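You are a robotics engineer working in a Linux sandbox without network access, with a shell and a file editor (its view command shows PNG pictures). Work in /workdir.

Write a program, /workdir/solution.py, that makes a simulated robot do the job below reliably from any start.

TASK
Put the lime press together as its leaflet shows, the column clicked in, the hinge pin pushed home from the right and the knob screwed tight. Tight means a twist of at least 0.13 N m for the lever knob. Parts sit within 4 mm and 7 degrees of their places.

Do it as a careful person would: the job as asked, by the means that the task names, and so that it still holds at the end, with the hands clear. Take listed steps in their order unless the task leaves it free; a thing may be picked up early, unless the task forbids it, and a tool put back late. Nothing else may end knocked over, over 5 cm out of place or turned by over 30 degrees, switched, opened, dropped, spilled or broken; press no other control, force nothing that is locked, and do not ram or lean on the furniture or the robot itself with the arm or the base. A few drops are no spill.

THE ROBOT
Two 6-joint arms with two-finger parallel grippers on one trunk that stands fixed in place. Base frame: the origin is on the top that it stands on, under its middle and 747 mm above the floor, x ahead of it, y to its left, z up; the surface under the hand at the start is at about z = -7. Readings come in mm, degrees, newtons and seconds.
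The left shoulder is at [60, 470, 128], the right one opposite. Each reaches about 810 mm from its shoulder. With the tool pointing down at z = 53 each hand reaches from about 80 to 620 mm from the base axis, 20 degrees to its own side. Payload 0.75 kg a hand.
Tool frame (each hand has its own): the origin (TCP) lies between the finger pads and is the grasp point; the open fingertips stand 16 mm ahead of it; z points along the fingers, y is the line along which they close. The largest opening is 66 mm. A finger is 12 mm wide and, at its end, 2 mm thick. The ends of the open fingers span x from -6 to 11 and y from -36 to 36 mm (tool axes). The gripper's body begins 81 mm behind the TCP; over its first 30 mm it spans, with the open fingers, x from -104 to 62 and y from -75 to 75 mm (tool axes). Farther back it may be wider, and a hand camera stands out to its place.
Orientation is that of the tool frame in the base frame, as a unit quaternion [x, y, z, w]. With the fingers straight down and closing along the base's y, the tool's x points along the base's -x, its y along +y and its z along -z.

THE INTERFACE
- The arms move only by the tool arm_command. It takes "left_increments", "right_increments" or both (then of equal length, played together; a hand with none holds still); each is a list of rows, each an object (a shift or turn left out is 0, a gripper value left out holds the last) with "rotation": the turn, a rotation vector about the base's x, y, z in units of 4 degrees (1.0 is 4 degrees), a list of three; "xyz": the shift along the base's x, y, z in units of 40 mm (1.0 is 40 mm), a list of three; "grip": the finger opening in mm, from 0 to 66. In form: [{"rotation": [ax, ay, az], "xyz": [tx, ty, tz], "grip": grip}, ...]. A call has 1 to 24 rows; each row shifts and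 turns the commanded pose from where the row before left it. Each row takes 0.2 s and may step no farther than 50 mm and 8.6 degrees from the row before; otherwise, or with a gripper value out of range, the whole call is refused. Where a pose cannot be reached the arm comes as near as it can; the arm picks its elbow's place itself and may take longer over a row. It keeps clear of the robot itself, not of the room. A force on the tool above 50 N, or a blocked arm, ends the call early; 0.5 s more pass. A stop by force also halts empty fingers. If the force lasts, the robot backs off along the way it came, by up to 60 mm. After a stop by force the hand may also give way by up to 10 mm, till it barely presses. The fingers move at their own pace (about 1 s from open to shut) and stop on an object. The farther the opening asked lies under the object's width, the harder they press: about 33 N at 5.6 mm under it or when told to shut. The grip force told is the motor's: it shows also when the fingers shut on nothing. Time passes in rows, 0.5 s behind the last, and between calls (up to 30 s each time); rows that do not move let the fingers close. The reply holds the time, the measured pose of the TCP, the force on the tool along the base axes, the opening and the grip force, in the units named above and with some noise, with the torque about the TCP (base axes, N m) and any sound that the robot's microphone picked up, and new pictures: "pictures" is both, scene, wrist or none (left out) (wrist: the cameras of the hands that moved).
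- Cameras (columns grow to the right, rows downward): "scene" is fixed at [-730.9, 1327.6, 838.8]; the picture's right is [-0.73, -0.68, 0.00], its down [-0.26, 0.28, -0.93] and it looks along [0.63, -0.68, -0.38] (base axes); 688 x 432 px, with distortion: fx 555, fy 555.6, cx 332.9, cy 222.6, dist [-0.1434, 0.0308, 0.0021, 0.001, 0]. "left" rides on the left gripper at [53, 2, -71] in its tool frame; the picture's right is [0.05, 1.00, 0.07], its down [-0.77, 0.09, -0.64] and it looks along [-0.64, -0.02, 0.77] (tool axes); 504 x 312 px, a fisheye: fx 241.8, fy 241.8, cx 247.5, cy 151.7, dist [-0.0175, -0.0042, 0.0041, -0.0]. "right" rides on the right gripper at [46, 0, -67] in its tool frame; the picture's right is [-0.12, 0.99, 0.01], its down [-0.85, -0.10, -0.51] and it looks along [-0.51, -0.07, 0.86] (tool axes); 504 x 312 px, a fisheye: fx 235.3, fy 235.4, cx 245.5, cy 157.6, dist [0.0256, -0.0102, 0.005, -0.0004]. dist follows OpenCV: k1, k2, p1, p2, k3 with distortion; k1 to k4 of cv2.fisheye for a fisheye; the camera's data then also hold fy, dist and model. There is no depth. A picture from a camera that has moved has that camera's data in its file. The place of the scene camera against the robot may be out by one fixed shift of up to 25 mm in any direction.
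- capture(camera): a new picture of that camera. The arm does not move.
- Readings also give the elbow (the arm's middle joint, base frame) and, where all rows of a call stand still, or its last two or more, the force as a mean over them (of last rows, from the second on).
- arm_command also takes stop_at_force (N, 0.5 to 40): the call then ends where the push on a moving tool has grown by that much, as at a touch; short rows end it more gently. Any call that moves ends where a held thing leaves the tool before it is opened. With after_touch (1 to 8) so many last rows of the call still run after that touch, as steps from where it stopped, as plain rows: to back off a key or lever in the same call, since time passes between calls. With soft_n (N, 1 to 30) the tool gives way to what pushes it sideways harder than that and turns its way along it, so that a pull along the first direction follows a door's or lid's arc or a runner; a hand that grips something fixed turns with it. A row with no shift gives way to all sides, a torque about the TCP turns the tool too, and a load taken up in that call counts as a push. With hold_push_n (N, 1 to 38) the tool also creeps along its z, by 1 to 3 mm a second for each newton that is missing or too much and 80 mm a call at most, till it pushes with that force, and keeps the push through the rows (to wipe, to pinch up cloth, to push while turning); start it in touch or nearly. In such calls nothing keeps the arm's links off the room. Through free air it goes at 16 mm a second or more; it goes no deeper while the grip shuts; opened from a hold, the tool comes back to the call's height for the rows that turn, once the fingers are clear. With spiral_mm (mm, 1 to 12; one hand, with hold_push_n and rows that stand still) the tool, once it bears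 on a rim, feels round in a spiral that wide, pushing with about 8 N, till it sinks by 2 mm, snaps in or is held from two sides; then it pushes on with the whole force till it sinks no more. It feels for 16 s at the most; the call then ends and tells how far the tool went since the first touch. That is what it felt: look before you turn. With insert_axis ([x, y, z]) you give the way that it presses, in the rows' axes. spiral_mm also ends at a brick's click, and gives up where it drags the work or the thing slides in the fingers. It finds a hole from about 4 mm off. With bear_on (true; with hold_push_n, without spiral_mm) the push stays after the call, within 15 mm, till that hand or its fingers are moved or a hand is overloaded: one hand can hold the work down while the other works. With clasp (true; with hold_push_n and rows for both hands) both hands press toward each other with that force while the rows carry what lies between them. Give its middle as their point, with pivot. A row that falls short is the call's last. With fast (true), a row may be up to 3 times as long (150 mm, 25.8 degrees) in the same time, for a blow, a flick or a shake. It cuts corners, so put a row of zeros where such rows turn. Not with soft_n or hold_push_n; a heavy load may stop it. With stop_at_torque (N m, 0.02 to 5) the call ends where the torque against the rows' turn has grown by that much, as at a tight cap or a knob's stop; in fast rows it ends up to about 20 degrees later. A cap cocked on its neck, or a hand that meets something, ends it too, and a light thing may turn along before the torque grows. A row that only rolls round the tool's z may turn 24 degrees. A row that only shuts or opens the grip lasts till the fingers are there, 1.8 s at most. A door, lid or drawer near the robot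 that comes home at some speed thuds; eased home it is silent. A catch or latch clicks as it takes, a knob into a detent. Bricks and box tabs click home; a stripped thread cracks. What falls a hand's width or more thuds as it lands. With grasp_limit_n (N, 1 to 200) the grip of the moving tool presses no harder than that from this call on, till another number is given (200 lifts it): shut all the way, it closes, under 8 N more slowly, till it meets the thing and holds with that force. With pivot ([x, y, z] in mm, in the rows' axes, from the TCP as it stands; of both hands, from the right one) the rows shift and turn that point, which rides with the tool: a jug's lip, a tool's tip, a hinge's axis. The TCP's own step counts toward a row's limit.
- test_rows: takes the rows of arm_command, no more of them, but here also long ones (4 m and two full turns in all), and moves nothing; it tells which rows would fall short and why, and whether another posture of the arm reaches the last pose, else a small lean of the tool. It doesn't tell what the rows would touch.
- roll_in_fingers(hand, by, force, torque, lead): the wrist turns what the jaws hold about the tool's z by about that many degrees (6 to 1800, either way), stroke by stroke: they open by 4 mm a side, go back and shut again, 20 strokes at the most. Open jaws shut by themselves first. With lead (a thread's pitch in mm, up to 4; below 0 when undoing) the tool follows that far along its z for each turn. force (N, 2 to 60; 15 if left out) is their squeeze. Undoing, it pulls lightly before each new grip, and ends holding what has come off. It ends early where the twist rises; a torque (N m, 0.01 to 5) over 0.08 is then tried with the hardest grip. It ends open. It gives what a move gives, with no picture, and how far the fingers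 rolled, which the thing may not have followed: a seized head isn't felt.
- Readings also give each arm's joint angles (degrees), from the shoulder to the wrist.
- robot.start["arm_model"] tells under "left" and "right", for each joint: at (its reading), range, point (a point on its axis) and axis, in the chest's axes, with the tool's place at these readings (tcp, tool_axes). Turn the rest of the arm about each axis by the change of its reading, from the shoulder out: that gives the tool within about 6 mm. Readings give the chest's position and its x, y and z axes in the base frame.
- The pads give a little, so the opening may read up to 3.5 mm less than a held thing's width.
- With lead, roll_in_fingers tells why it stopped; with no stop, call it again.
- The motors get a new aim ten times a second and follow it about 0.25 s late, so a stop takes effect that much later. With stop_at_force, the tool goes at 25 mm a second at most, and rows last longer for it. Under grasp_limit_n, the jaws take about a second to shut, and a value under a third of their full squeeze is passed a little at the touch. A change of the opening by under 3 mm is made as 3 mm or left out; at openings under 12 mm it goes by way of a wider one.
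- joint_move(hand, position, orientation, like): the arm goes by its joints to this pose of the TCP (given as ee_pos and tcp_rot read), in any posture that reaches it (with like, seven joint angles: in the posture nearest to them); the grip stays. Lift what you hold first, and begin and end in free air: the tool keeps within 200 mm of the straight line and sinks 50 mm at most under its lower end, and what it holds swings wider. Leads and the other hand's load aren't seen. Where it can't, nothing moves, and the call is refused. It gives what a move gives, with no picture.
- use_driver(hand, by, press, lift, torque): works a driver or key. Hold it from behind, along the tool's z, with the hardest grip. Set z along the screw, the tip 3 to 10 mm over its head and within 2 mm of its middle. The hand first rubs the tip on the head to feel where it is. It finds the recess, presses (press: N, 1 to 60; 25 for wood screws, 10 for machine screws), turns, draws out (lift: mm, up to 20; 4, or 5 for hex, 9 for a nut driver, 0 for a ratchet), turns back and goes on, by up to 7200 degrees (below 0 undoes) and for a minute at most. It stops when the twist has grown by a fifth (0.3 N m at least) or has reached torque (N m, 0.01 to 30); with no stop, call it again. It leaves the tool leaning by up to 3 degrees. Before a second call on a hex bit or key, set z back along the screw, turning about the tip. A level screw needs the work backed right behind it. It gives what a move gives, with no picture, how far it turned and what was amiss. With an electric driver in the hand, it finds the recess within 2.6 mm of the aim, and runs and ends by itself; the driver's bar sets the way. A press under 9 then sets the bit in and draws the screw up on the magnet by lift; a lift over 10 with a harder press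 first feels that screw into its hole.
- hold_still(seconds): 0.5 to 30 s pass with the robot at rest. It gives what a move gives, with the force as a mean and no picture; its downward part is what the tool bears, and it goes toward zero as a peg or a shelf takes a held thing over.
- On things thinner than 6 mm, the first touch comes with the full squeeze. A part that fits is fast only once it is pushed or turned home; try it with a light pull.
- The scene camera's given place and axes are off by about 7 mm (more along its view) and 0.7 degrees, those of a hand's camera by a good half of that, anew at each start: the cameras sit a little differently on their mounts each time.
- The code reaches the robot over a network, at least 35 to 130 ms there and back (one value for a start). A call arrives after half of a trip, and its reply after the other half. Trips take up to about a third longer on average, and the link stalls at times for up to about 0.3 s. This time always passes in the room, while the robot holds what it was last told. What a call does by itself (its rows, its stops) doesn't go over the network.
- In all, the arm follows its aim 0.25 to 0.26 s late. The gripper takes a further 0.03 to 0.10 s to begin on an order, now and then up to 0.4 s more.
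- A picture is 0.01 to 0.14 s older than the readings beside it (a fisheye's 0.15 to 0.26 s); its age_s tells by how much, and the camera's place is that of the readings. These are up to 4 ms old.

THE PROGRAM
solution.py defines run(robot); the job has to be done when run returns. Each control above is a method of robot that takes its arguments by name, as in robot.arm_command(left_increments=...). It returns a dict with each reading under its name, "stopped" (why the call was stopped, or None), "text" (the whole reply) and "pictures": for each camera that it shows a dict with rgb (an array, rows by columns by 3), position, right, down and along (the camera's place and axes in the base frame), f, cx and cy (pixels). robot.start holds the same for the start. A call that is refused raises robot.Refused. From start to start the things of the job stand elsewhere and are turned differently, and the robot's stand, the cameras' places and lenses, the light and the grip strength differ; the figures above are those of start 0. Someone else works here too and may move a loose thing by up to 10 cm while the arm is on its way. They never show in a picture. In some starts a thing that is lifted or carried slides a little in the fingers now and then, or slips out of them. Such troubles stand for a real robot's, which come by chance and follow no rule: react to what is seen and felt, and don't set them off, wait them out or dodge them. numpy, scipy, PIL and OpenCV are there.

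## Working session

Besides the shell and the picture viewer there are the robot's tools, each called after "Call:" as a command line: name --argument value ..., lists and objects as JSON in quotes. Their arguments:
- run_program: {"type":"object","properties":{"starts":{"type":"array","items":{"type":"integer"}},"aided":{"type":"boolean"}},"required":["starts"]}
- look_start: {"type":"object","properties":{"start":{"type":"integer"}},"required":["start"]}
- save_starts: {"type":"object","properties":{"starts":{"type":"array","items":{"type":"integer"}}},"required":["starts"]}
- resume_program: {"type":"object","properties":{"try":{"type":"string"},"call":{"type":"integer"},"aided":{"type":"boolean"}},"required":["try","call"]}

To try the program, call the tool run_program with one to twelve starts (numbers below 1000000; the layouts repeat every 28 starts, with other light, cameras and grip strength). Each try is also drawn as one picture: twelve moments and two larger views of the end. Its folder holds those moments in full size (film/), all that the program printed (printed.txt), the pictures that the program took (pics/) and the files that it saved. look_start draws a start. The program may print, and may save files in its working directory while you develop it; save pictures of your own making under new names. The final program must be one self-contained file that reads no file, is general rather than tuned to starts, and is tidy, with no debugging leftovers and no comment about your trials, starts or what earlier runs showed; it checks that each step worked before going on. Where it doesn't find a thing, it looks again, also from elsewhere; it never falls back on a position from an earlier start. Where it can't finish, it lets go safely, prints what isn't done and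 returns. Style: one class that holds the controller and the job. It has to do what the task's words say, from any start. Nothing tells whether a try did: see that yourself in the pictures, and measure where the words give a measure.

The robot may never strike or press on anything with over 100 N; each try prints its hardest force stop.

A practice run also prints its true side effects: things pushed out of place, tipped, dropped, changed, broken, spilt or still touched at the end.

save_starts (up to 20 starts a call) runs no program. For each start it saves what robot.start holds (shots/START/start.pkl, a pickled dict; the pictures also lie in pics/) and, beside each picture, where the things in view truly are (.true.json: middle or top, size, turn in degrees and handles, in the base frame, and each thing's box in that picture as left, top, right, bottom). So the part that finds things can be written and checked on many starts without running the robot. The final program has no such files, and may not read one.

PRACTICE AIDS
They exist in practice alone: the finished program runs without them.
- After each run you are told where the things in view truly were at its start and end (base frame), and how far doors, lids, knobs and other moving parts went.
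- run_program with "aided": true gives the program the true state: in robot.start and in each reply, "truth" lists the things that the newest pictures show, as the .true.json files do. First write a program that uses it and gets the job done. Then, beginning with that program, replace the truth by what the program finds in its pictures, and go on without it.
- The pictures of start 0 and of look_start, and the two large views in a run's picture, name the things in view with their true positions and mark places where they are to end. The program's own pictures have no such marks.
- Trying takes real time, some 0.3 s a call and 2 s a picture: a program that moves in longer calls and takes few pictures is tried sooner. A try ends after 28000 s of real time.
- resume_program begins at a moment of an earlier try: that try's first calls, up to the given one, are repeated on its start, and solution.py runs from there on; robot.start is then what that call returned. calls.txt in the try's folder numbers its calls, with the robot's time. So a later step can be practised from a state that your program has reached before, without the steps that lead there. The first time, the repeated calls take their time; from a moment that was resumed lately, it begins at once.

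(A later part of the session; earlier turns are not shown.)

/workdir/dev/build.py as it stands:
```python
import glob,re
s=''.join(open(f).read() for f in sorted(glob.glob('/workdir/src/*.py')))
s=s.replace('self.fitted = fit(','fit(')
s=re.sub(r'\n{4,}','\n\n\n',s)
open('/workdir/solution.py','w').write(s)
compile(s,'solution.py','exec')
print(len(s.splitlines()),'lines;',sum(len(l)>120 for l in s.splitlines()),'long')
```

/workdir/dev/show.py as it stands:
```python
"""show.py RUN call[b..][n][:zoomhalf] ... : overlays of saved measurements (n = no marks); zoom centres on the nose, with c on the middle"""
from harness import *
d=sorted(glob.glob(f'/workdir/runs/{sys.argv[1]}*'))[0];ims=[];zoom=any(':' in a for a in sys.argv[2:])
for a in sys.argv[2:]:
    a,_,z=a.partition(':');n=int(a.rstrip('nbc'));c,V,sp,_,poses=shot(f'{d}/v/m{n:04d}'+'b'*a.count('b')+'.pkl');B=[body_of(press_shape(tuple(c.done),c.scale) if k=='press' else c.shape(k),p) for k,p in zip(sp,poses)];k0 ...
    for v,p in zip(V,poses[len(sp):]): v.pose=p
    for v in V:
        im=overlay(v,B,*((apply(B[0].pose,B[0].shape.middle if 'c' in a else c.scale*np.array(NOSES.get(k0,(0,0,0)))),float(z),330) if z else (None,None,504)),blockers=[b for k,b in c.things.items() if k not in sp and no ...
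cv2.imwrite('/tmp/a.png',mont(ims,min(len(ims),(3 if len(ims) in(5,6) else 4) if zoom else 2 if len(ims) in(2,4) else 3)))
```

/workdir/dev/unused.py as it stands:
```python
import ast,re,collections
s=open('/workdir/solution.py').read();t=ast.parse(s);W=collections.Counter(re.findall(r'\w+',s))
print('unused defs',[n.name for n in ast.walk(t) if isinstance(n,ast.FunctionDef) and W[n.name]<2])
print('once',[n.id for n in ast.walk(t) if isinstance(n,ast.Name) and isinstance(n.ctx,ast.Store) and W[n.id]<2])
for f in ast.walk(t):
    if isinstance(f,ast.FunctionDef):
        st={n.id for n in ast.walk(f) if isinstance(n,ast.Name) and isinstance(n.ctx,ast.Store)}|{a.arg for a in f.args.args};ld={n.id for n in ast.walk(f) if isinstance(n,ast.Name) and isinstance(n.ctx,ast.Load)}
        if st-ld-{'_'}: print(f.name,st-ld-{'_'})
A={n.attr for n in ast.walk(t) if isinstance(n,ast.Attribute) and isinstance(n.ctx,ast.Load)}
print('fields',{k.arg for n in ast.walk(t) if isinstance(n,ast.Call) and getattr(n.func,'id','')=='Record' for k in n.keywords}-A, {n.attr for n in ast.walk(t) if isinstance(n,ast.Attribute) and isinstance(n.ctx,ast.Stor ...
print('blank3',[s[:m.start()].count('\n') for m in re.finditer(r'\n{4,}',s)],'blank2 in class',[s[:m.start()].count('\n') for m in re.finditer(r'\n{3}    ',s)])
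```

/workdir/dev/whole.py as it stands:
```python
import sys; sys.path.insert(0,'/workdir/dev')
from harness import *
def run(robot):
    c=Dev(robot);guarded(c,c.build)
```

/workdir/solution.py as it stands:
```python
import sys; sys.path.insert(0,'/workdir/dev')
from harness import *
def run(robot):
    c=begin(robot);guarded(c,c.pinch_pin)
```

```bash
cd /workdir/dev; ./lg 073_start150; H=12 ./lg 072_start148 325 357; python show.py 072_start148 347c:50 351c:50 356
```

```text
from 072_start150/v/m0919.pkl .67
923 m lever s0.49/149 [-.9 .6 1.2 0 0 .3]
923 m7 pin s0.60/52 [-5.7 -10.9 -4.2 -3 -11.4 -4.1]
929 adv -.4 n6 [-.3 -.5 .4] r0.3 F [3 3 2]
930 grip 51.1 33.3
938 m lever s0.57/148 [-.3 -2.4 .8 0 0 -2.8]
938 m2 pin s0.60/42 [-1.8 .7 -3.1 1.7 -.5 1.2]
944 adv -.3 n6 [1.1 -.2 .1] r0.3 F [0 0 3]
945 grip 20.9 32.9
954 m lever s0.58/207 [.6 .2 -1.2 0 0 -.1]
954 m1 pin s0.67/45 [-.4 -.5 -.5 -2 .7 -4.5]
959 adv -.4 n5 [0 -.5 .4] r0.4 F [4 7 2]
960 grip 33.5 33.2
== end call 965 t 1226.2 cpu 3
333 m1 press s0.64/449 [-.7 .6 .4 0 .1 -.9]
333 m4 holder s0.58/395 [.5 -.4 -.5 1 -.2 .3]
333 ## fitted holder 333
334 # grasp funnel left c3.2 [2 -27 46 0 175 0]
337 m1 funnel s0.60/237 [-.5 .4 -1.8 .4 .8 2.3]
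343 adv .6 n5 [-1.4 -.5 -.6] r0.2 F [1 0 3]
344 grip 1.2 33.3
347 m10 funnel s0.51/222 [.4 .3 2.2 .3 0 0]
351 m10 funnel s0.45/223 [.9 -.1 1.5 -.5 -5.1 0]
356 m2 press s0.59/549 [.8 -.9 -1.2 .1 0 .3]
356 !! Trying again, as the left arm can't reach its place.
357 adv .4 n0 [0 0 .4] r0.0 F [4 -7 1]
```

```bash
cd /workdir; python dev/build.py; awk 'length>120' solution.py; python dev/unused.py; cp solution.py dev/solution_074.py; cp dev/whole.py solution.py
```

```text
2524 lines; 0 long
unused defs ['__init__']
once []
fields {None} set()
blank3 [] blank2 in class []
```

Call:
run_program --starts '[142,152,153,154,155,156,157,158,159,160,161,162]' --aided true

```text
start 142: the simulator could not run this start; take another

start 152: the simulator could not run this start; take another

start 153: the simulator could not run this start; take another

start 154: the simulator could not run this start; take another

start 155: the simulator could not run this start; take another

start 156: the simulator could not run this start; take another

start 157: the simulator could not run this start; take another

start 158: the simulator could not run this start; take another

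start 159: the simulator could not run this start; take another

start 160: the simulator could not run this start; take another

start 161: the simulator could not run this start; take another

start 162: the simulator could not run this start; take another
```

```bash
cd /workdir; df -h /workdir /tmp | cat; df -i /workdir | cat; free -m; ps aux --sort=-%mem | head -6 | cut -c1-160; ls runs | tail -5; du -sh runs; cat solution.py
```

```text
Filesystem      Size  Used Avail Use% Mounted on
/dev/vda        252G   16G   66G  19% /
/dev/vda        252G   16G   66G  19% /
Filesystem       Inodes  IUsed    IFree IUse% Mounted on
/dev/vda       16777216 176305 16600911    2% /
               total        used        free      shared  buff/cache   available
Mem:            3984         425        3131          13         723        3558
Swap:              0           0           0
USER       PID %CPU %MEM    VSZ   RSS TTY      STAT START   TIME COMMAND
root         1  0.6  0.3  67372 15040 ?        S<Ll Jan04   9:55 /process_api --firecracker-init --addr 0.0.0.0:2024 --max-ws-buffer-size 32768 --block-local-co
agent      449  0.0  0.1   6120  5156 ?        Ss   Jan04   0:01 bash /dev/fd/3
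agent    21590  0.0  0.1   7112  4224 ?        R    18:39   0:00 ps aux --sort=-%mem
agent    21581  0.0  0.0   6120  3352 ?        S    18:39   0:00 bash /dev/fd/3
074_start158
074_start159
074_start160
074_start161
074_start162
14G	runs
import sys; sys.path.insert(0,'/workdir/dev')
from harness import *
def run(robot):
    c=Dev(robot);guarded(c,c.build)
```

```bash
cd /workdir; for d in runs/074_*; do echo $d $(ls $d | wc -l) $(tail -1 $d/log.txt 2>/dev/null | cut -c1-100); done; ls -la runs/074_start142 | head; ls /tmp | head -30; ls dev/STOP
```

```text
runs/074_start142 48 1010 grip 31.8 9.7
runs/074_start152 54 1122 adv 0.8 n3 [-0.3 0.2 0.8] r0.2 F [-5 -5 -6]
runs/074_start153 49 1028 grip 30.2 9.2
runs/074_start154 49 1010 m6 lever s0.57/262 [-0.8 -2.5 -1.4 -0.1 -0.4 0.1]
runs/074_start155 50 977 grip 29.1 8.6
runs/074_start156 51 983 adv 6.6 n4 [ 1.4 -0.3 -6.6] r0.4 F [-4 1 12]
runs/074_start157 48 1020 m1 knob s0.79/75 [ 0.3 0.7 0.1 -56. -95.8 -5.4]
runs/074_start158 43 951 grip 38.1 33.1
runs/074_start159 56 1176 grip 17.9 33.0
runs/074_start160 49 1019 grip 30.6 9.3
runs/074_start161 50 1093 m1 knob s0.77/64 [ 0.3 0.4 -0. -0. -0. 0. ]
runs/074_start162 48 1010 grip 31.5 8.6
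total 2732
drwxr-xr-x   5 agent agent  4096 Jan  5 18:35 .
drwxr-xr-x 200 agent agent  4096 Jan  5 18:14 ..
drwxr-xr-x   2 agent agent 65536 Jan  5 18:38 .link
-rw-r--r--   1 agent agent 14223 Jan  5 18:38 log.txt
drwxr-xr-x   2 agent agent 12288 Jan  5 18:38 pics
-rw-r--r--   1 agent agent     0 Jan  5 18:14 printed.txt
-rw-r--r--   1 agent agent   120 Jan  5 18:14 solution.py
-rw-r--r--   1 agent agent 57768 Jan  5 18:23 state_171.pkl
-rw-r--r--   1 agent agent 58324 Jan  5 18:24 state_238.pkl
a.png
after.txt
b.png
bash_jobs.1000
bash_tool_604c1a82-44b5-4b1c-afec-84a2dd453336
before.txt
c.png
e.py
lay.txt
line_io_timeout_responses
o1
o1.txt
o2
o2.txt
p.py
p1.txt
p2.txt
s.py
sfm6.txt
src_070
survey.pkl
x.pyls: cannot access 'dev/STOP': No such file or directory
```

```bash
cd /workdir/dev; ./rt 074; grep -h "^scale" ../runs/074*/log.txt | cut -c1-110; H=12 ./lg 074_start157 995 1030
```

```text
142: 
152: 108  the base has slipped out of the fingers.;109  the left arm was stopped: stopped in row 1 (right hand): the held thing left the tool;151  the cone isn't where it was.;963  the right arm can't reach its place.;967  the right arm can't reach its place.;971  the right arm can't reach its place.;973  the right arm can't reach its place.;
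153: 
154: 198  the holder isn't where it was.;
155: 568  the head has slipped out of the fingers.;
156: 57  the base isn't where it was.;
157: 
158: 
159: 303  the column jams on the base.;761  the spring has slipped out of the fingers.;897  the spring is off its seat.;
160: 
161: 
162: 
scale 1.02 table -11.47 bas67 hol66 hea62 lea79 rac66 col64 lev61 cup53 fun53 con70 spr46 pin66 kno83
scale 0.94 table -3.96 bas41 hol66 hea65 lea73 rac66 col70 lev59 cup57 fun54 con70 spr59 pin67 kno84
scale 0.97 table -6.32 bas63 hol69 hea64 lea65 rac67 col68 lev58 cup65 fun51 con81 spr60 pin68 kno84
scale 1.04 table -7.07 bas55 hol70 hea64 lea73 rac68 col67 lev58 cup55 fun55 con76 spr51 pin68 kno83
scale 0.94 table -3.93 bas40 hol71 hea66 lea68 rac64 col67 lev62 cup62 fun58 con68 spr61 pin72 kno83
scale 0.95 table -7.11 bas51 hol68 hea67 lea77 rac67 col73 lev61 cup66 fun52 con66 spr63 pin70 kno84
scale 1.04 table -3.11 bas58 hol71 hea64 lea73 rac71 col72 lev62 cup68 fun61 con81 spr62 pin71 kno83
scale 1.05 table -0.11 bas56 hol70 hea61 lea71 rac66 col68 lev57 cup64 fun56 con79 spr64 pin67 kno84
scale 1.07 table -1.53 bas45 hol68 hea64 lea72 rac66 col66 lev59 cup61 fun53 con65 spr58 pin63 kno83
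scale 0.98 table 0.59 bas69 hol67 hea65 lea75 rac67 col69 lev62 cup62 fun50 con69 spr55 pin65 kno84
scale 0.95 table -5.08 bas51 hol68 hea65 lea71 rac68 col65 lev58 cup57 fun52 con69 spr59 pin67 kno84
scale 1.02 table -4.8 bas68 hol68 hea63 lea64 rac63 col68 lev59 cup60 fun48 con77 spr66 pin60 kno84
996 m2 knob s0.76/67 [-1 -4.3 -1.5 0 0 0]
999 m1 knob s0.78/74 [.4 .2 .1 0 0 0]
1001 grip 33.0 8.1
1013 stroke [.01 .02 .02 .03 .02 .07 .04 .02 .03 .05]
1017 m1 knob s0.77/69 [-1.1 -2.4 -1.2 0 0 0]
1020 m1 knob s0.79/75 [.3 .7 .1 -56 -95.8 -5.4]
```

Call:
run_program --starts '[163,164,165,166,167,168,169,170,171,172,173,174]' --aided true

```text
start 163: the program ran to its end; ended at 1442 s after 1121 calls; force stops 0; side effects: none; picture: runs/075_start163/film.png
truly, at the start (base frame, mm): lime press base middle [392.0, -20.0, 41.0], turned -89.0 degrees; steel juice cup middle [533.0, 54.0, 24.0], turned -52.0 degrees; funnel holder middle [416.0, -189.0, 12.0], turned 42.0 degrees; press funnel middle [388.0, 268.0, 18.0], turned 139.0 degrees; strainer cone middle [158.0, -31.0, 17.0], turned 25.0 degrees; return spring middle [277.0, -183.0, 21.0], turned -107.0 degrees; press head middle [410.0, -319.0, 15.0], turned -91.0 degrees; press lever middle [325.0, 120.0, 33.0], turned 125.0 degrees; hinge pin middle [357.0, 342.0, 8.0], turned -147.0 degrees; press column middle [431.0, 198.0, 90.0], turned -89.0 degrees; lever knob middle [196.0, -95.0, 14.0], turned -90.0 degrees; press parts rack middle [360.0, 163.0, 19.0], turned -93.0 degrees; lime press leaflet middle [650.0, -271.0, 139.0], turned -91.0 degrees; green clay cup middle [309.0, 440.0, 24.0], turned -32.0 degrees
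truly, at the end (base frame, mm): lime press base middle [326.0, -31.0, 41.0], turned 10.0 degrees; steel juice cup middle [330.0, -55.0, 35.0], turned 18.0 degrees; funnel holder middle [326.0, -27.0, 96.0], turned 10.0 degrees; press funnel middle [331.0, -55.0, 86.0], turned -94.0 degrees; strainer cone middle [332.0, -55.0, 112.0], turned 5.0 degrees; return spring middle [319.0, 17.0, 131.0], turned -39.0 degrees; press head middle [326.0, -24.0, 167.0], turned 10.0 degrees; press lever middle [330.0, -53.0, 206.0], turned 10.0 degrees; hinge pin middle [321.0, 17.0, 207.0], turned 10.0 degrees; press column middle [318.0, 17.0, 136.0], turned -170.0 degrees; lever knob middle [342.0, -124.0, 231.0], turned 51.0 degrees; green clay cup middle [309.0, 440.0, 24.0], turned -32.0 degrees; yellow clay cup middle [214.0, 498.0, 24.0], turned -63.0 degrees; blue clay cup middle [436.0, 557.0, 24.0], turned -141.0 degrees; press parts rack middle [359.0, 164.0, 19.0], turned -92.0 degrees

start 164: the program ran to its end; ended at 1474 s after 1130 calls; force stops 0; side effects: none; picture: runs/075_start164/film.png
truly, at the start (base frame, mm): lime press base middle [348.0, -49.0, 42.0], turned 96.0 degrees; steel juice cup middle [271.0, -420.0, 25.0], turned 28.0 degrees; funnel holder middle [161.0, -101.0, 13.0], turned 2.0 degrees; press funnel middle [469.0, 269.0, 19.0], turned -94.0 degrees; strainer cone middle [278.0, -271.0, 17.0], turned 148.0 degrees; return spring middle [327.0, -172.0, 22.0], turned 45.0 degrees; press head middle [468.0, -234.0, 16.0], turned -55.0 degrees; press lever middle [516.0, 130.0, 24.0], turned -96.0 degrees; hinge pin middle [168.0, 258.0, 9.0], turned 55.0 degrees; press column middle [389.0, 193.0, 92.0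], turned 93.0 degrees; lever knob middle [152.0, 73.0, 14.0], turned 43.0 degrees; press parts rack middle [322.0, 150.0, 20.0], turned -87.0 degrees; lime press leaflet middle [665.0, -265.0, 143.0], turned -88.0 degrees
truly, at the end (base frame, mm): lime press base middle [199.0, -47.0, 42.0], turned -118.0 degrees; steel juice cup middle [178.0, -34.0, 36.0], turned 75.0 degrees; funnel holder middle [202.0, -49.0, 98.0], turned -118.0 degrees; press funnel middle [176.0, -36.0, 87.0], turned -159.0 degrees; strainer cone middle [176.0, -35.0, 114.0], turned 90.0 degrees; return spring middle [242.0, -71.0, 134.0], turned 107.0 degrees; press head middle [205.0, -51.0, 171.0], turned -118.0 degrees; press lever middle [178.0, -38.0, 210.0], turned -117.0 degrees; hinge pin middle [241.0, -73.0, 211.0], turned -119.0 degrees; press column middle [243.0, -71.0, 138.0], turned 62.0 degrees; lever knob middle [112.0, -4.0, 235.0], turned 62.0 degrees; blue clay cup middle [381.0, 521.0, 25.0], turned -60.0 degrees; press parts rack middle [322.0, 151.0, 20.0], turned -86.0 degrees

start 165: the program ran to its end; ended at 1436 s after 1157 calls; force stops 0; side effects: none; picture: runs/075_start165/film.png
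truly, at the start (base frame, mm): lime press base middle [311.0, -87.0, 43.0], turned -96.0 degrees; steel juice cup middle [491.0, -57.0, 24.0], turned -1.0 degrees; funnel holder middle [381.0, -320.0, 11.0], turned -77.0 degrees; press funnel middle [517.0, 57.0, 18.0], turned 176.0 degrees; strainer cone middle [223.0, -244.0, 16.0], turned -92.0 degrees; return spring middle [282.0, -446.0, 21.0], turned 70.0 degrees; press head middle [192.0, -361.0, 15.0], turned -168.0 degrees; press lever middle [150.0, 104.0, 24.0], turned -168.0 degrees; hinge pin middle [330.0, 76.0, 18.0], turned 126.0 degrees; press column middle [464.0, 137.0, 96.0], turned 88.0 degrees; lever knob middle [147.0, -120.0, 13.0], turned 88.0 degrees; blue clay cup middle [392.0, 446.0, 26.0], turned -134.0 degrees; green clay cup middle [355.0, 370.0, 26.0], turned -94.0 degrees; yellow clay cup middle [262.0, 496.0, 26.0], turned -81.0 degrees; tasting carrier leaflet middle [620.0, 682.0, 135.0], turned -90.0 degrees; deck rest middle [361.0, 719.0, 3.0], turned -89.0 degrees
truly, at the end (base frame, mm): lime press base middle [311.0, -88.0, 43.0], turned -96.0 degrees; steel juice cup middle [285.0, -84.0, 36.0], turned -55.0 degrees; funnel holder middle [316.0, -88.0, 102.0], turned -96.0 degrees; press funnel middle [285.0, -84.0, 91.0], turned 167.0 degrees; strainer cone middle [284.0, -83.0, 119.0], turned -115.0 degrees; return spring middle [364.0, -94.0, 140.0], turned 154.0 degrees; press head middle [319.0, -89.0, 180.0], turned -96.0 degrees; press lever middle [287.0, -86.0, 222.0], turned -96.0 degrees; hinge pin middle [363.0, -97.0, 223.0], turned -96.0 degrees; press column middle [364.0, -93.0, 145.0], turned 84.0 degrees; lever knob middle [208.0, -78.0, 249.0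], turned 104.0 degrees; green clay cup middle [355.0, 370.0, 26.0], turned -94.0 degrees; yellow clay cup middle [262.0, 496.0, 26.0], turned -81.0 degrees; blue clay cup middle [392.0, 446.0, 26.0], turned -134.0 degrees; lime press leaflet middle [603.0, -359.0, 135.0], turned -87.0 degrees

start 166: the program ran to its end; ended at 1672 s after 1333 calls; force stops 0; side effects: none; picture: runs/075_start166/film.png
truly, at the start (base frame, mm): lime press base middle [430.0, -197.0, 36.0], turned -58.0 degrees; steel juice cup middle [263.0, -315.0, 18.0], turned -11.0 degrees; funnel holder middle [626.0, -44.0, 6.0], turned -37.0 degrees; press funnel middle [442.0, 184.0, 12.0], turned -65.0 degrees; strainer cone middle [200.0, -524.0, 11.0], turned 155.0 degrees; return spring middle [276.0, -482.0, 15.0], turned -148.0 degrees; press head middle [453.0, -400.0, 9.0], turned 36.0 degrees; press lever middle [331.0, -45.0, 17.0], turned 111.0 degrees; hinge pin middle [301.0, 111.0, 12.0], turned -90.0 degrees; press column middle [333.0, 98.0, 88.0], turned 92.0 degrees; lever knob middle [224.0, -137.0, 7.0], turned -61.0 degrees; blue clay cup middle [337.0, 480.0, 18.0], turned -128.0 degrees; yellow clay cup middle [279.0, 371.0, 18.0], turned -25.0 degrees; green clay cup middle [358.0, 313.0, 18.0], turned -45.0 degrees; tasting carrier leaflet middle [580.0, 668.0, 121.0], turned -84.0 degrees; deck rest middle [334.0, 692.0, -2.0], turned -100.0 degrees
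truly, at the end (base frame, mm): lime press base middle [191.0, -144.0, 36.0], turned -142.0 degrees; steel juice cup middle [175.0, -124.0, 29.0], turned -91.0 degrees; funnel holder middle [193.0, -148.0, 93.0], turned -142.0 degrees; press funnel middle [175.0, -124.0, 83.0], turned -129.0 degrees; strainer cone middle [176.0, -124.0, 110.0], turned 87.0 degrees; return spring middle [222.0, -185.0, 130.0], turned 72.0 degrees; press head middle [195.0, -150.0, 168.0], turned -142.0 degrees; press lever middle [177.0, -125.0, 209.0], turned -142.0 degrees; hinge pin middle [219.0, -187.0, 210.0], turned -141.0 degrees; press column middle [222.0, -185.0, 135.0], turned 38.0 degrees; lever knob middle [130.0, -65.0, 235.0], turned 74.0 degrees; blue clay cup middle [337.0, 480.0, 18.0], turned -128.0 degrees; green clay cup middle [358.0, 313.0, 18.0], turned -45.0 degrees

start 167: the program ran to its end; ended at 1680 s after 1305 calls; force stops 0; side effects: none; picture: runs/075_start167/film.png
truly, at the start (base frame, mm): lime press base middle [394.0, 10.0, 44.0], turned -158.0 degrees; steel juice cup middle [103.0, -45.0, 25.0], turned -52.0 degrees; funnel holder middle [436.0, -165.0, 13.0], turned -77.0 degrees; press funnel middle [526.0, 78.0, 19.0], turned -34.0 degrees; strainer cone middle [218.0, -24.0, 17.0], turned 49.0 degrees; return spring middle [533.0, -278.0, 22.0], turned 171.0 degrees; press head middle [280.0, -280.0, 16.0], turned 35.0 degrees; press lever middle [418.0, 220.0, 35.0], turned -104.0 degrees; hinge pin middle [297.0, 329.0, 8.0], turned -99.0 degrees; press column middle [414.0, 262.0, 95.0], turned 87.0 degrees; lever knob middle [132.0, 48.0, 14.0], turned 45.0 degrees; press parts rack middle [340.0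, 225.0, 20.0], turned -93.0 degrees; lime press leaflet middle [669.0, -213.0, 130.0], turned -85.0 degrees; green clay cup middle [293.0, 451.0, 25.0], turned -41.0 degrees
truly, at the end (base frame, mm): lime press base middle [235.0, 26.0, 44.0], turned -11.0 degrees; steel juice cup middle [231.0, 2.0, 36.0], turned -109.0 degrees; funnel holder middle [236.0, 31.0, 101.0], turned -11.0 degrees; press funnel middle [229.0, 1.0, 90.0], turned 31.0 degrees; strainer cone middle [229.0, 0.0, 117.0], turned 7.0 degrees; return spring middle [245.0, 77.0, 138.0], turned -55.0 degrees; press head middle [237.0, 33.0, 176.0], turned -11.0 degrees; press lever middle [232.0, 3.0, 217.0], turned -10.0 degrees; hinge pin middle [248.0, 76.0, 218.0], turned -12.0 degrees; press column middle [245.0, 77.0, 143.0], turned -11.0 degrees; lever knob middle [218.0, -73.0, 244.0], turned 2.0 degrees; green clay cup middle [293.0, 451.0, 25.0], turned -41.0 degrees; press parts rack middle [340.0, 225.0, 20.0], turned -93.0 degrees; blue clay cup middle [338.0, 621.0, 25.0], turned -83.0 degrees

start 168: the program ran to its end; ended at 1528 s after 1181 calls; force stops 0; side effects: none; picture: runs/075_start168/film.png
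truly, at the start (base frame, mm): lime press base middle [247.0, -92.0, 38.0], turned -75.0 degrees; steel juice cup middle [512.0, -79.0, 19.0], turned 71.0 degrees; funnel holder middle [301.0, -384.0, 6.0], turned -107.0 degrees; press funnel middle [502.0, 65.0, 12.0], turned -128.0 degrees; strainer cone middle [376.0, -2.0, 11.0], turned -55.0 degrees; return spring middle [328.0, -288.0, 16.0], turned 102.0 degrees; press head middle [474.0, -242.0, 9.0], turned -104.0 degrees; press lever middle [638.0, 182.0, 18.0], turned 17.0 degrees; hinge pin middle [355.0, 202.0, 12.0], turned 65.0 degrees; press column middle [451.0, 203.0, 90.0], turned 75.0 degrees; lever knob middle [209.0, 163.0, 8.0], turned -103.0 degrees; press parts rack middle [369.0, 181.0, 13.0], turned -105.0 degrees; lime press leaflet middle [664.0, -245.0, 131.0], turned -89.0 degrees; green clay cup middle [352.0, 447.0, 18.0], turned -132.0 degrees
truly, at the end (base frame, mm): lime press base middle [160.0, -1.0, 38.0], turned -49.0 degrees; steel juice cup middle [140.0, -17.0, 30.0], turned 106.0 degrees; funnel holder middle [164.0, 2.0, 96.0], turned -48.0 degrees; press funnel middle [142.0, -18.0, 85.0], turned -112.0 degrees; strainer cone middle [142.0, -18.0, 113.0], turned 2.0 degrees; return spring middle [199.0, 34.0, 133.0], turned 23.0 degrees; press head middle [166.0, 4.0, 172.0], turned -48.0 degrees; press lever middle [141.0, -16.0, 214.0], turned -49.0 degrees; hinge pin middle [201.0, 31.0, 215.0], turned -47.0 degrees; press column middle [199.0, 34.0, 138.0], turned -48.0 degrees; lever knob middle [82.0, -66.0, 240.0], turned -80.0 degrees; green clay cup middle [352.0, 447.0, 18.0], turned -132.0 degrees; yellow clay cup middle [305.0, 555.0, 18.0], turned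 -98.0 degrees; blue clay cup middle [386.0, 574.0, 18.0], turned -68.0 degrees; press parts rack middle [367.0, 181.0, 13.0], turned -104.0 degrees

start 169: the program ran to its end; ended at 1254 s after 1026 calls; force stops 0; side effects: none; picture: runs/075_start169/film.png
truly, at the start (base frame, mm): lime press base middle [315.0, -7.0, 41.0], turned 84.0 degrees; steel juice cup middle [240.0, -180.0, 23.0], turned -42.0 degrees; funnel holder middle [376.0, -202.0, 12.0], turned -80.0 degrees; press funnel middle [477.0, 255.0, 18.0], turned 100.0 degrees; strainer cone middle [376.0, -429.0, 16.0], turned 165.0 degrees; return spring middle [155.0, -245.0, 21.0], turned 46.0 degrees; press head middle [161.0, -46.0, 15.0], turned -25.0 degrees; press lever middle [187.0, 170.0, 23.0], turned -127.0 degrees; hinge pin middle [327.0, 291.0, 8.0], turned -2.0 degrees; press column middle [499.0, 172.0, 89.0], turned 84.0 degrees; lever knob middle [95.0, 77.0, 14.0], turned 129.0 degrees; press parts rack middle [427.0, 141.0, 19.0], turned -96.0 degrees; lime press leaflet middle [563.0, -352.0, 130.0], turned -98.0 degrees; green clay cup middle [333.0, 395.0, 27.0], turned -129.0 degrees; blue clay cup middle [436.0, 483.0, 27.0], turned -43.0 degrees; yellow clay cup middle [332.0, 499.0, 27.0], turned -133.0 degrees
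truly, at the end (base frame, mm): lime press base middle [269.0, 4.0, 41.0], turned 19.0 degrees; steel juice cup middle [277.0, -19.0, 34.0], turned -84.0 degrees; funnel holder middle [267.0, 8.0, 95.0], turned 18.0 degrees; press funnel middle [275.0, -19.0, 85.0], turned 78.0 degrees; strainer cone middle [274.0, -19.0, 110.0], turned -103.0 degrees; return spring middle [254.0, 49.0, 129.0], turned 36.0 degrees; press head middle [267.0, 10.0, 164.0], turned 18.0 degrees; press lever middle [276.0, -16.0, 203.0], turned 18.0 degrees; hinge pin middle [256.0, 50.0, 204.0], turned 18.0 degrees; press column middle [253.0, 49.0, 133.0], turned 18.0 degrees; lever knob middle [298.0, -84.0, 227.0], turned -63.0 degrees; green clay cup middle [333.0, 395.0, 27.0], turned -129.0 degrees; yellow clay cup middle [332.0, 499.0, 27.0], turned -133.0 degrees; blue clay cup middle [436.0, 483.0, 27.0], turned -43.0 degrees; lime press leaflet middle [563.0, -352.0, 130.0], turned -98.0 degrees

start 170: the program ran to its end; ended at 1384 s after 1161 calls; force stops 0; side effects: none; picture: runs/075_start170/film.png
truly, at the start (base frame, mm): lime press base middle [458.0, -62.0, 36.0], turned -171.0 degrees; steel juice cup middle [477.0, -298.0, 17.0], turned 171.0 degrees; funnel holder middle [314.0, -238.0, 5.0], turned 133.0 degrees; press funnel middle [212.0, -43.0, 11.0], turned -8.0 degrees; strainer cone middle [318.0, -71.0, 10.0], turned -80.0 degrees; return spring middle [128.0, -104.0, 14.0], turned -162.0 degrees; press head middle [357.0, -426.0, 8.0], turned 175.0 degrees; press lever middle [533.0, 118.0, 17.0], turned 81.0 degrees; hinge pin middle [228.0, 41.0, 11.0], turned -22.0 degrees; press column middle [384.0, 158.0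, 87.0], turned 98.0 degrees; lever knob middle [154.0, 71.0, 7.0], turned 145.0 degrees; blue clay cup middle [391.0, 480.0, 19.0], turned -42.0 degrees; deck rest middle [348.0, 751.0, -2.0], turned -69.0 degrees; tasting carrier leaflet middle [586.0, 743.0, 127.0], turned -85.0 degrees; yellow clay cup middle [220.0, 469.0, 19.0], turned -53.0 degrees; green clay cup middle [304.0, 358.0, 19.0], turned -85.0 degrees
truly, at the end (base frame, mm): lime press base middle [352.0, -62.0, 36.0], turned 8.0 degrees; steel juice cup middle [356.0, -87.0, 29.0], turned -154.0 degrees; funnel holder middle [352.0, -58.0, 93.0], turned 8.0 degrees; press funnel middle [355.0, -88.0, 82.0], turned 8.0 degrees; strainer cone middle [356.0, -88.0, 109.0], turned -86.0 degrees; return spring middle [346.0, -12.0, 129.0], turned -121.0 degrees; press head middle [352.0, -55.0, 167.0], turned 8.0 degrees; press lever middle [356.0, -85.0, 208.0], turned 8.0 degrees; hinge pin middle [348.0, -12.0, 209.0], turned 8.0 degrees; press column middle [345.0, -12.0, 134.0], turned 8.0 degrees; lever knob middle [367.0, -161.0, 233.0], turned -67.0 degrees; green clay cup middle [304.0, 358.0, 19.0], turned -85.0 degrees; yellow clay cup middle [220.0, 469.0, 19.0], turned -53.0 degrees; blue clay cup middle [391.0, 480.0, 19.0], turned -42.0 degrees

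start 171: the program ran to its end; ended at 1441 s after 1100 calls; force stops 0; side effects: none; picture: runs/075_start171/film.png
truly, at the start (base frame, mm): lime press base middle [255.0, -73.0, 37.0], turned -92.0 degrees; steel juice cup middle [82.0, -281.0, 19.0], turned 86.0 degrees; funnel holder middle [346.0, -231.0, 7.0], turned -72.0 degrees; press funnel middle [135.0, 213.0, 11.0], turned -64.0 degrees; strainer cone middle [196.0, -366.0, 12.0], turned 127.0 degrees; return spring middle [190.0, -211.0, 16.0], turned -123.0 degrees; press head middle [332.0, -409.0, 10.0], turned -73.0 degrees; press lever middle [499.0, -26.0, 18.0], turned -127.0 degrees; hinge pin middle [379.0, 159.0, 3.0], turned 124.0 degrees; press column middle [304.0, 162.0, 87.0], turned 89.0 degrees; lever knob middle [124.0, -67.0, 9.0], turned 91.0 degrees; blue clay cup middle [372.0, 481.0, 21.0], turned -127.0 degrees; yellow clay cup middle [290.0, 502.0, 21.0], turned -98.0 degrees; green clay cup middle [293.0, 368.0, 21.0], turned -56.0 degrees; deck rest middle [405.0, 703.0, 0.0], turned 80.0 degrees; tasting carrier leaflet middle [622.0, 693.0, 135.0], turned -95.0 degrees
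truly, at the end (base frame, mm): lime press base middle [205.0, -60.0, 37.0], turned -100.0 degrees; steel juice cup middle [180.0, -55.0, 30.0], turned -24.0 degrees; funnel holder middle [209.0, -61.0, 93.0], turned -100.0 degrees; press funnel middle [181.0, -56.0, 82.0], turned -178.0 degrees; strainer cone middle [180.0, -55.0, 109.0], turned 160.0 degrees; return spring middle [254.0, -69.0, 129.0], turned 66.0 degrees; press head middle [212.0, -61.0, 166.0], turned -100.0 degrees; press lever middle [182.0, -54.0, 206.0], turned -102.0 degrees; hinge pin middle [253.0, -72.0, 207.0], turned -101.0 degrees; press column middle [254.0, -69.0, 134.0], turned 80.0 degrees; lever knob middle [109.0, -39.0, 232.0], turned -102.0 degrees; green clay cup middle [293.0, 368.0, 21.0], turned -56.0 degrees; yellow clay cup middle [290.0, 502.0, 21.0], turned -98.0 degrees; blue clay cup middle [372.0, 481.0, 21.0], turned -127.0 degrees; lime press leaflet middle [533.0, -368.0, 135.0], turned -95.0 degrees; press parts rack middle [233.0, 123.0, 14.0], turned -90.0 degrees

start 172: the program ran to its end; ended at 1458 s after 1144 calls; force stops 0; side effects: none; picture: runs/075_start172/film.png
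truly, at the start (base frame, mm): lime press base middle [350.0, -57.0, 36.0], turned -102.0 degrees; steel juice cup middle [107.0, -114.0, 17.0], turned 133.0 degrees; funnel holder middle [354.0, -247.0, 5.0], turned -134.0 degrees; press funnel middle [195.0, 188.0, 11.0], turned -73.0 degrees; strainer cone middle [152.0, -301.0, 10.0], turned -80.0 degrees; return spring middle [177.0, -216.0, 14.0], turned 150.0 degrees; press head middle [373.0, -368.0, 8.0], turned 107.0 degrees; press lever middle [533.0, 129.0, 17.0], turned -50.0 degrees; hinge pin middle [368.0, 125.0, 11.0], turned 130.0 degrees; press column middle [418.0, 148.0, 88.0], turned 68.0 degrees; lever knob middle [147.0, 2.0, 7.0], turned -104.0 degrees; blue clay cup middle [431.0, 477.0, 16.0], turned -62.0 degrees; yellow clay cup middle [339.0, 542.0, 16.0], turned -37.0 degrees; green clay cup middle [352.0, 381.0, 16.0], turned -113.0 degrees; lime press leaflet middle [561.0, -386.0, 127.0], turned -97.0 degrees; deck rest middle [430.0, 734.0, -3.0], turned -102.0 degrees
truly, at the end (base frame, mm): lime press base middle [258.0, -73.0, 36.0], turned 34.0 degrees; steel juice cup middle [272.0, -94.0, 29.0], turned 153.0 degrees; funnel holder middle [255.0, -69.0, 94.0], turned 33.0 degrees; press funnel middle [272.0, -94.0, 83.0], turned -75.0 degrees; strainer cone middle [272.0, -94.0, 111.0], turned -138.0 degrees; return spring middle [228.0, -30.0, 130.0], turned 119.0 degrees; press head middle [253.0, -66.0, 169.0], turned 33.0 degrees; press lever middle [270.0, -92.0, 210.0], turned 33.0 degrees; hinge pin middle [232.0, -27.0, 211.0], turned 33.0 degrees; press column middle [229.0, -30.0, 135.0], turned 33.0 degrees; lever knob middle [312.0, -156.0, 236.0], turned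 -55.0 degrees; green clay cup middle [352.0, 381.0, 16.0], turned -113.0 degrees; blue clay cup middle [431.0, 477.0, 16.0], turned -62.0 degrees; lime press leaflet middle [561.0, -386.0, 127.0], turned -97.0 degrees

start 173: the program ran to its end; ended at 1360 s after 1086 calls; force stops 0; side effects: none; picture: runs/075_start173/film.png
truly, at the start (base frame, mm): lime press base middle [400.0, -262.0, 36.0], turned 176.0 degrees; steel juice cup middle [119.0, -194.0, 19.0], turned 87.0 degrees; funnel holder middle [503.0, -73.0, 7.0], turned -27.0 degrees; press funnel middle [180.0, 32.0, 13.0], turned -166.0 degrees; strainer cone middle [149.0, -342.0, 12.0], turned 21.0 degrees; return spring middle [333.0, -425.0, 16.0], turned 101.0 degrees; press head middle [431.0, -470.0, 10.0], turned 25.0 degrees; press lever middle [326.0, -43.0, 18.0], turned 100.0 degrees; hinge pin middle [259.0, 136.0, 4.0], turned -9.0 degrees; press column middle [476.0, 135.0, 83.0], turned 98.0 degrees; lever knob middle [204.0, -45.0, 9.0], turned -150.0 degrees; press parts rack middle [416.0, 89.0, 14.0], turned -82.0 degrees; green clay cup middle [342.0, 311.0, 20.0], turned -78.0 degrees; lime press leaflet middle [659.0, -401.0, 126.0], turned -88.0 degrees; yellow clay cup middle [182.0, 387.0, 20.0], turned -137.0 degrees
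truly, at the end (base frame, mm): lime press base middle [280.0, -154.0, 36.0], turned 67.0 degrees; steel juice cup middle [302.0, -163.0, 29.0], turned 141.0 degrees; funnel holder middle [276.0, -152.0, 88.0], turned 67.0 degrees; press funnel middle [302.0, -163.0, 78.0], turned 115.0 degrees; strainer cone middle [302.0, -162.0, 103.0], turned -80.0 degrees; return spring middle [237.0, -136.0, 122.0], turned 159.0 degrees; press head middle [273.0, -151.0, 157.0], turned 67.0 degrees; press lever middle [299.0, -162.0, 194.0], turned 67.0 degrees; hinge pin middle [238.0, -133.0, 195.0], turned 66.0 degrees; press column middle [236.0, -135.0, 126.0], turned 67.0 degrees; lever knob middle [363.0, -190.0, 218.0], turned -118.0 degrees; blue clay cup middle [335.0, 459.0, 20.0], turned -139.0 degrees; green clay cup middle [342.0, 311.0, 20.0], turned -78.0 degrees; deck rest middle [380.0, 633.0, 1.0], turned -95.0 degrees

start 174: the program ran to its end; ended at 3029 s after 2000 calls; force stops 0; side effects: none; picture: runs/075_start174/film.png
truly, at the start (base frame, mm): lime press base middle [344.0, -84.0, 35.0], turned -85.0 degrees; steel juice cup middle [193.0, -68.0, 17.0], turned 150.0 degrees; funnel holder middle [272.0, -248.0, 5.0], turned -93.0 degrees; press funnel middle [549.0, 165.0, 11.0], turned 99.0 degrees; strainer cone middle [10.0, -181.0, 10.0], turned -119.0 degrees; return spring middle [195.0, -443.0, 14.0], turned 80.0 degrees; press head middle [335.0, -363.0, 8.0], turned -87.0 degrees; press lever middle [393.0, 144.0, 26.0], turned 68.0 degrees; hinge pin middle [459.0, 214.0, 5.0], turned 88.0 degrees; press column middle [489.0, 165.0, 85.0], turned 70.0 degrees; lever knob middle [239.0, 48.0, 7.0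], turned -89.0 degrees; press parts rack middle [409.0, 151.0, 12.0], turned -110.0 degrees; lime press leaflet middle [561.0, -326.0, 125.0], turned -91.0 degrees; green clay cup middle [341.0, 409.0, 19.0], turned -128.0 degrees
truly, at the end (base frame, mm): lime press base middle [330.0, -30.0, 35.0], turned -4.0 degrees; steel juice cup middle [329.0, -54.0, 28.0], turned 99.0 degrees; funnel holder middle [330.0, -26.0, 90.0], turned -4.0 degrees; press funnel middle [330.0, -56.0, 80.0], turned 116.0 degrees; strainer cone middle [330.0, -56.0, 107.0], turned -167.0 degrees; return spring middle [333.0, 19.0, 126.0], turned -7.0 degrees; press head middle [331.0, -23.0, 163.0], turned -3.0 degrees; press lever middle [328.0, -53.0, 203.0], turned -5.0 degrees; hinge pin middle [337.0, 19.0, 203.0], turned -3.0 degrees; press column middle [333.0, 19.0, 131.0], turned -3.0 degrees; lever knob middle [326.0, -107.0, 228.0], turned 35.0 degrees; green clay cup middle [341.0, 409.0, 19.0], turned -128.0 degrees; yellow clay cup middle [287.0, 520.0, 19.0], turned -100.0 degrees; blue clay cup middle [366.0, 493.0, 19.0], turned -119.0 degrees; lime press leaflet middle [561.0, -326.0, 125.0], turned -91.0 degrees; press parts rack middle [408.0, 153.0, 12.0], turned -110.0 degrees
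```

```bash
cd /workdir/dev; ./rt 075 | head -120
```

```text
163: 842  the knob isn't where it was.;1119 OK.;
164: 1128 OK.;
165: 1155 OK.;
166: 470  the cone isn't where it was.;650  the head has slipped out of the fingers.;1331 OK.;
167: 161  the base isn't where it was.;498  the funnel has slipped out of the fingers.;1303 OK.;
168: 1179 OK.;
169: 1024 OK.;
170: 1159 OK.;
171: 1098 OK.;
172: 1142 OK.;
173: 1084 OK.;
174: 82  the base has slipped out of the fingers.;161  the base doesn't slide.;1019  the knob isn't where it was.;1197  the knob is nowhere to be seen.;1395  the knob is nowhere to be seen.;1594  the knob is nowhere to be seen.;1796  the knob is nowhere to be seen.;1999 !! Giving up, as the knob is nowhere to be seen.  Not fitted: knob;
```

```bash
cd /workdir; cat src/q_job.py; cat dev/lg dev/rt
```

```text
    # ------------------------------------------------------------ the job

    def shift_part(self, name, move):
        if not move:
            raise RuntimeError(f"no hand can move the {name}")
        self.take(name, move)
        self.put_down(name, move.goal)

    def fetch(self, name):
        """Takes a part with a grip that suits its seat, if need be by way of another place or the other hand."""
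        base, body = self.things["base"].pose, self.things[name]
        limit = self.fitting_cost(name, base, None) + DETOUR[name] + 1
        for _ in range(3):
            cloud = self.obstacles(without=[name])
            ways = self.ways(name, body.pose, cloud)
            move = self.best_move(name, ways, self.seat(name), cloud, True)
            aside = None if move and (move.cost < limit or self.in_line(name)) else self.move_aside(name, base)
            if move and not (aside and aside.cost + aside.onward + DETOUR[name] < move.cost):
                self.take(name, move)
                body.spin = move.spin
                return
            if aside:
                self.shift_part(name, aside)
            elif self.turn_over(name, ways):
                return
        raise RuntimeError(f"no grip brings the {name} to its seat")

    def turn_over(self, name, ways):
        """Passes a part from hand to hand.  Returns whether it is then ready for its seat; else it is stood upright."""
        plan = self.best_pass(name, ways[:16])
        if plan:
            self.take(name, plan.giver)
            plan = self.best_pass(name, [self.way_held(name)])
        if not plan:
            raise RuntimeError(f"no hand can turn the {name} over")
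        self.pass_on(name, plan)
        if plan.onward:
            self.things[name].spin = inverse(self.seat(name)) @ plan.onward.start
        else:
            self.set_down(name)
        return bool(plan.onward)

    def explore(self):
        """Finds all the parts, with another survey from other places while one is missing."""
        for swing in (0, 6, -6):
            views = self.survey(swing)
            self.calibrate_on(views)
            self.find_surroundings(views)
            self.find_small_parts(views, [name for name in SEATS if name not in self.things])
            missing = [name for name in ("base", "rack", *SEATS) if name not in self.things]
            if not missing:
                return
        raise RuntimeError("can't find the " + ", the ".join(missing))

    def persist(self, name, step, *arguments):
        """Does a step with a part.  After a mishap it takes stock and tries again."""
        for attempt in range(ATTEMPTS):
            try:
                if attempt:
                    self.take_stock(name)
                return step(*arguments)
            except RuntimeError as trouble:
                if attempt == ATTEMPTS - 1:
                    raise
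                print(f"Trying again, as {trouble}.")

    def take_stock(self, name):
        """Gets the hands clear, and finds out where the press and this part are."""
        if self.things[name].hand:
            self.set_down(name)
        for hand in HANDS:
            self.travel(hand, raised(hand, self.joints(hand), 60))
            self.travel(hand, PARKED[hand], OPEN)
        body, base = self.things[name], self.things["base"]
        near, on_press = name != "base" and self.in_line(name, 45), inverse(base.pose) @ body.pose
        moved = not self.confirm(self.press_views(HANDS), "press", ON_TABLE, least=BEYOND_DOUBT)
        if moved:
            self.find_again("base")
            for part in self.done:
                self.things[part].pose = base.pose @ self.in_press(part)
        if near:
            body.pose = base.pose @ on_press
            views = self.close_views(name)
            near = self.find_guide(name, views) and self.find_on_guide(name, views, BEYOND_DOUBT)
        self.knob_on_stud = near and name == "knob"
        if name != "base" and not near:
            self.find_again(name)
        if moved and name == "column":
            self.place_base()

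    def set_down(self, name):
        """Lets a held part go where it stays by itself; else draws it off the press and stands it on the table."""
        if name == "base" or self.threaded(name):
            self.let_go(self.things[name].hand)
            return
        if self.in_line(name):
            self.withdraw(name, self.depth(name) + 22, 6)
        self.park(OTHER[self.things[name].hand])
        move = self.move_aside(name, self.things["base"].pose)
        if not move:
            raise RuntimeError(f"there is no place for the {name}")
        self.put_down(name, move.goal)

    def place_base(self):
        """Slides the base to where both arms can work on it, after clearing its way."""
        site = self.site_for_press()
        if self.on_brink("pin"):
            site.blocking = ["pin", *(name for name in site.blocking if name != "pin")]
        for name in site.blocking:
            self.persist(name, self.clear_away, name, site.path)
        self.slide_base(site.path)

    def on_brink(self, name):
        """Whether a part lies at the rack's edge, where the least jolt may set it rolling."""
        body = self.things[name]
        place = flat(apply(body.pose, [body.shape.core]))
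        return under(self.things["rack"], place, 8)[0] and not under(self.things["rack"], place, -8)[0]

    def clear_away(self, name, path):
        self.shift_part(name, self.move_aside(name, path[-1], path))

    def fit_part(self, name):
        body = self.things[name]
        if not (name == "pin" and self.threaded(name) and self.off_seat(name)[0] < 0.62 * self.depth(name)):
            self.fetch(name)
        hand = body.hand
        if not self.threaded(name):
            self.line_up(name)
            if name in LEDGES:
                self.enter(name)
            if name == "knob":
                self.start_knob(hand)
        if name == "pin":
            if hand:
                self.start_pin()
                self.back_press(OTHER[hand])
                self.drive_pin()
                self.let_go(hand)
            self.pinch_pin()
        elif name == "knob":
            self.screw_knob(hand)
            self.straighten_lever(hand)
            self.let_go(hand)
            self.inspect(name, hand)
        else:
            self.lower(name)
            if name == "column":
                self.click_column()
            self.let_go(hand)
            if name != "column":
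                self.inspect(name, hand)
        self.done.append(name)
        self.adopt("press", self.things["base"].pose)

    def build(self):
        try:
            self.explore()
            self.persist("base", self.place_base)
            for name in SEATS:
                self.persist(name, self.fit_part, name)
            print("The lime press is put together.")
        except (RuntimeError, self.robot.Refused) as trouble:
            print(f"Giving up, as {trouble}.  Not fitted:", ", ".join(name for name in SEATS if name not in self.done))
        self.clear_hands()

    def clear_hands(self):
        for hand in HANDS:
            try:
                for name in [name for name, body in self.things.items() if body.hand == hand]:
                    self.set_down(name)
                self.park(hand)
            except (RuntimeError, self.robot.Refused) as trouble:
                print(f"The {hand} hand isn't clear, as {trouble}.")


def run(robot):
    PressBuilder(robot).build()
#!/bin/bash
# lg RUN [from to]
d=$(ls -d /workdir/runs/${1} /workdir/runs/${1}* 2>/dev/null | if [ -d "/workdir/runs/${1}" ] && [ -n "$1" ]; then head -1; else tail -1; fi)
sed 's/  */ /g;s/\[ /[/g;s/ \]/]/g;s/np.float64//g;s/-0\. /0 /g;s/-0\.\]/0]/g;s/\([0-9]\)\. /\1 /g;s/\([0-9]\)\.\]/\1]/g;s/\([[ -]\)0\./\1./g' $d/log.txt | awk -v a=${2:-0} -v b=${3:-99999} '{if ($1 ~ /^[0-9]+$/) n=$1; if (n+0>=a && n+0<=b && ($1!="==" || $2=="end")) print}' | head -${H:-70}
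#!/bin/bash
for d in /workdir/runs/$1_*; do echo -n "${d: -3}: "; grep '!!' $d/log.txt | sed 's/!! Trying again, as//; s/!! The lime press is put together/OK/' | cut -c1-90 | tr '\n' ';'; echo; done
```

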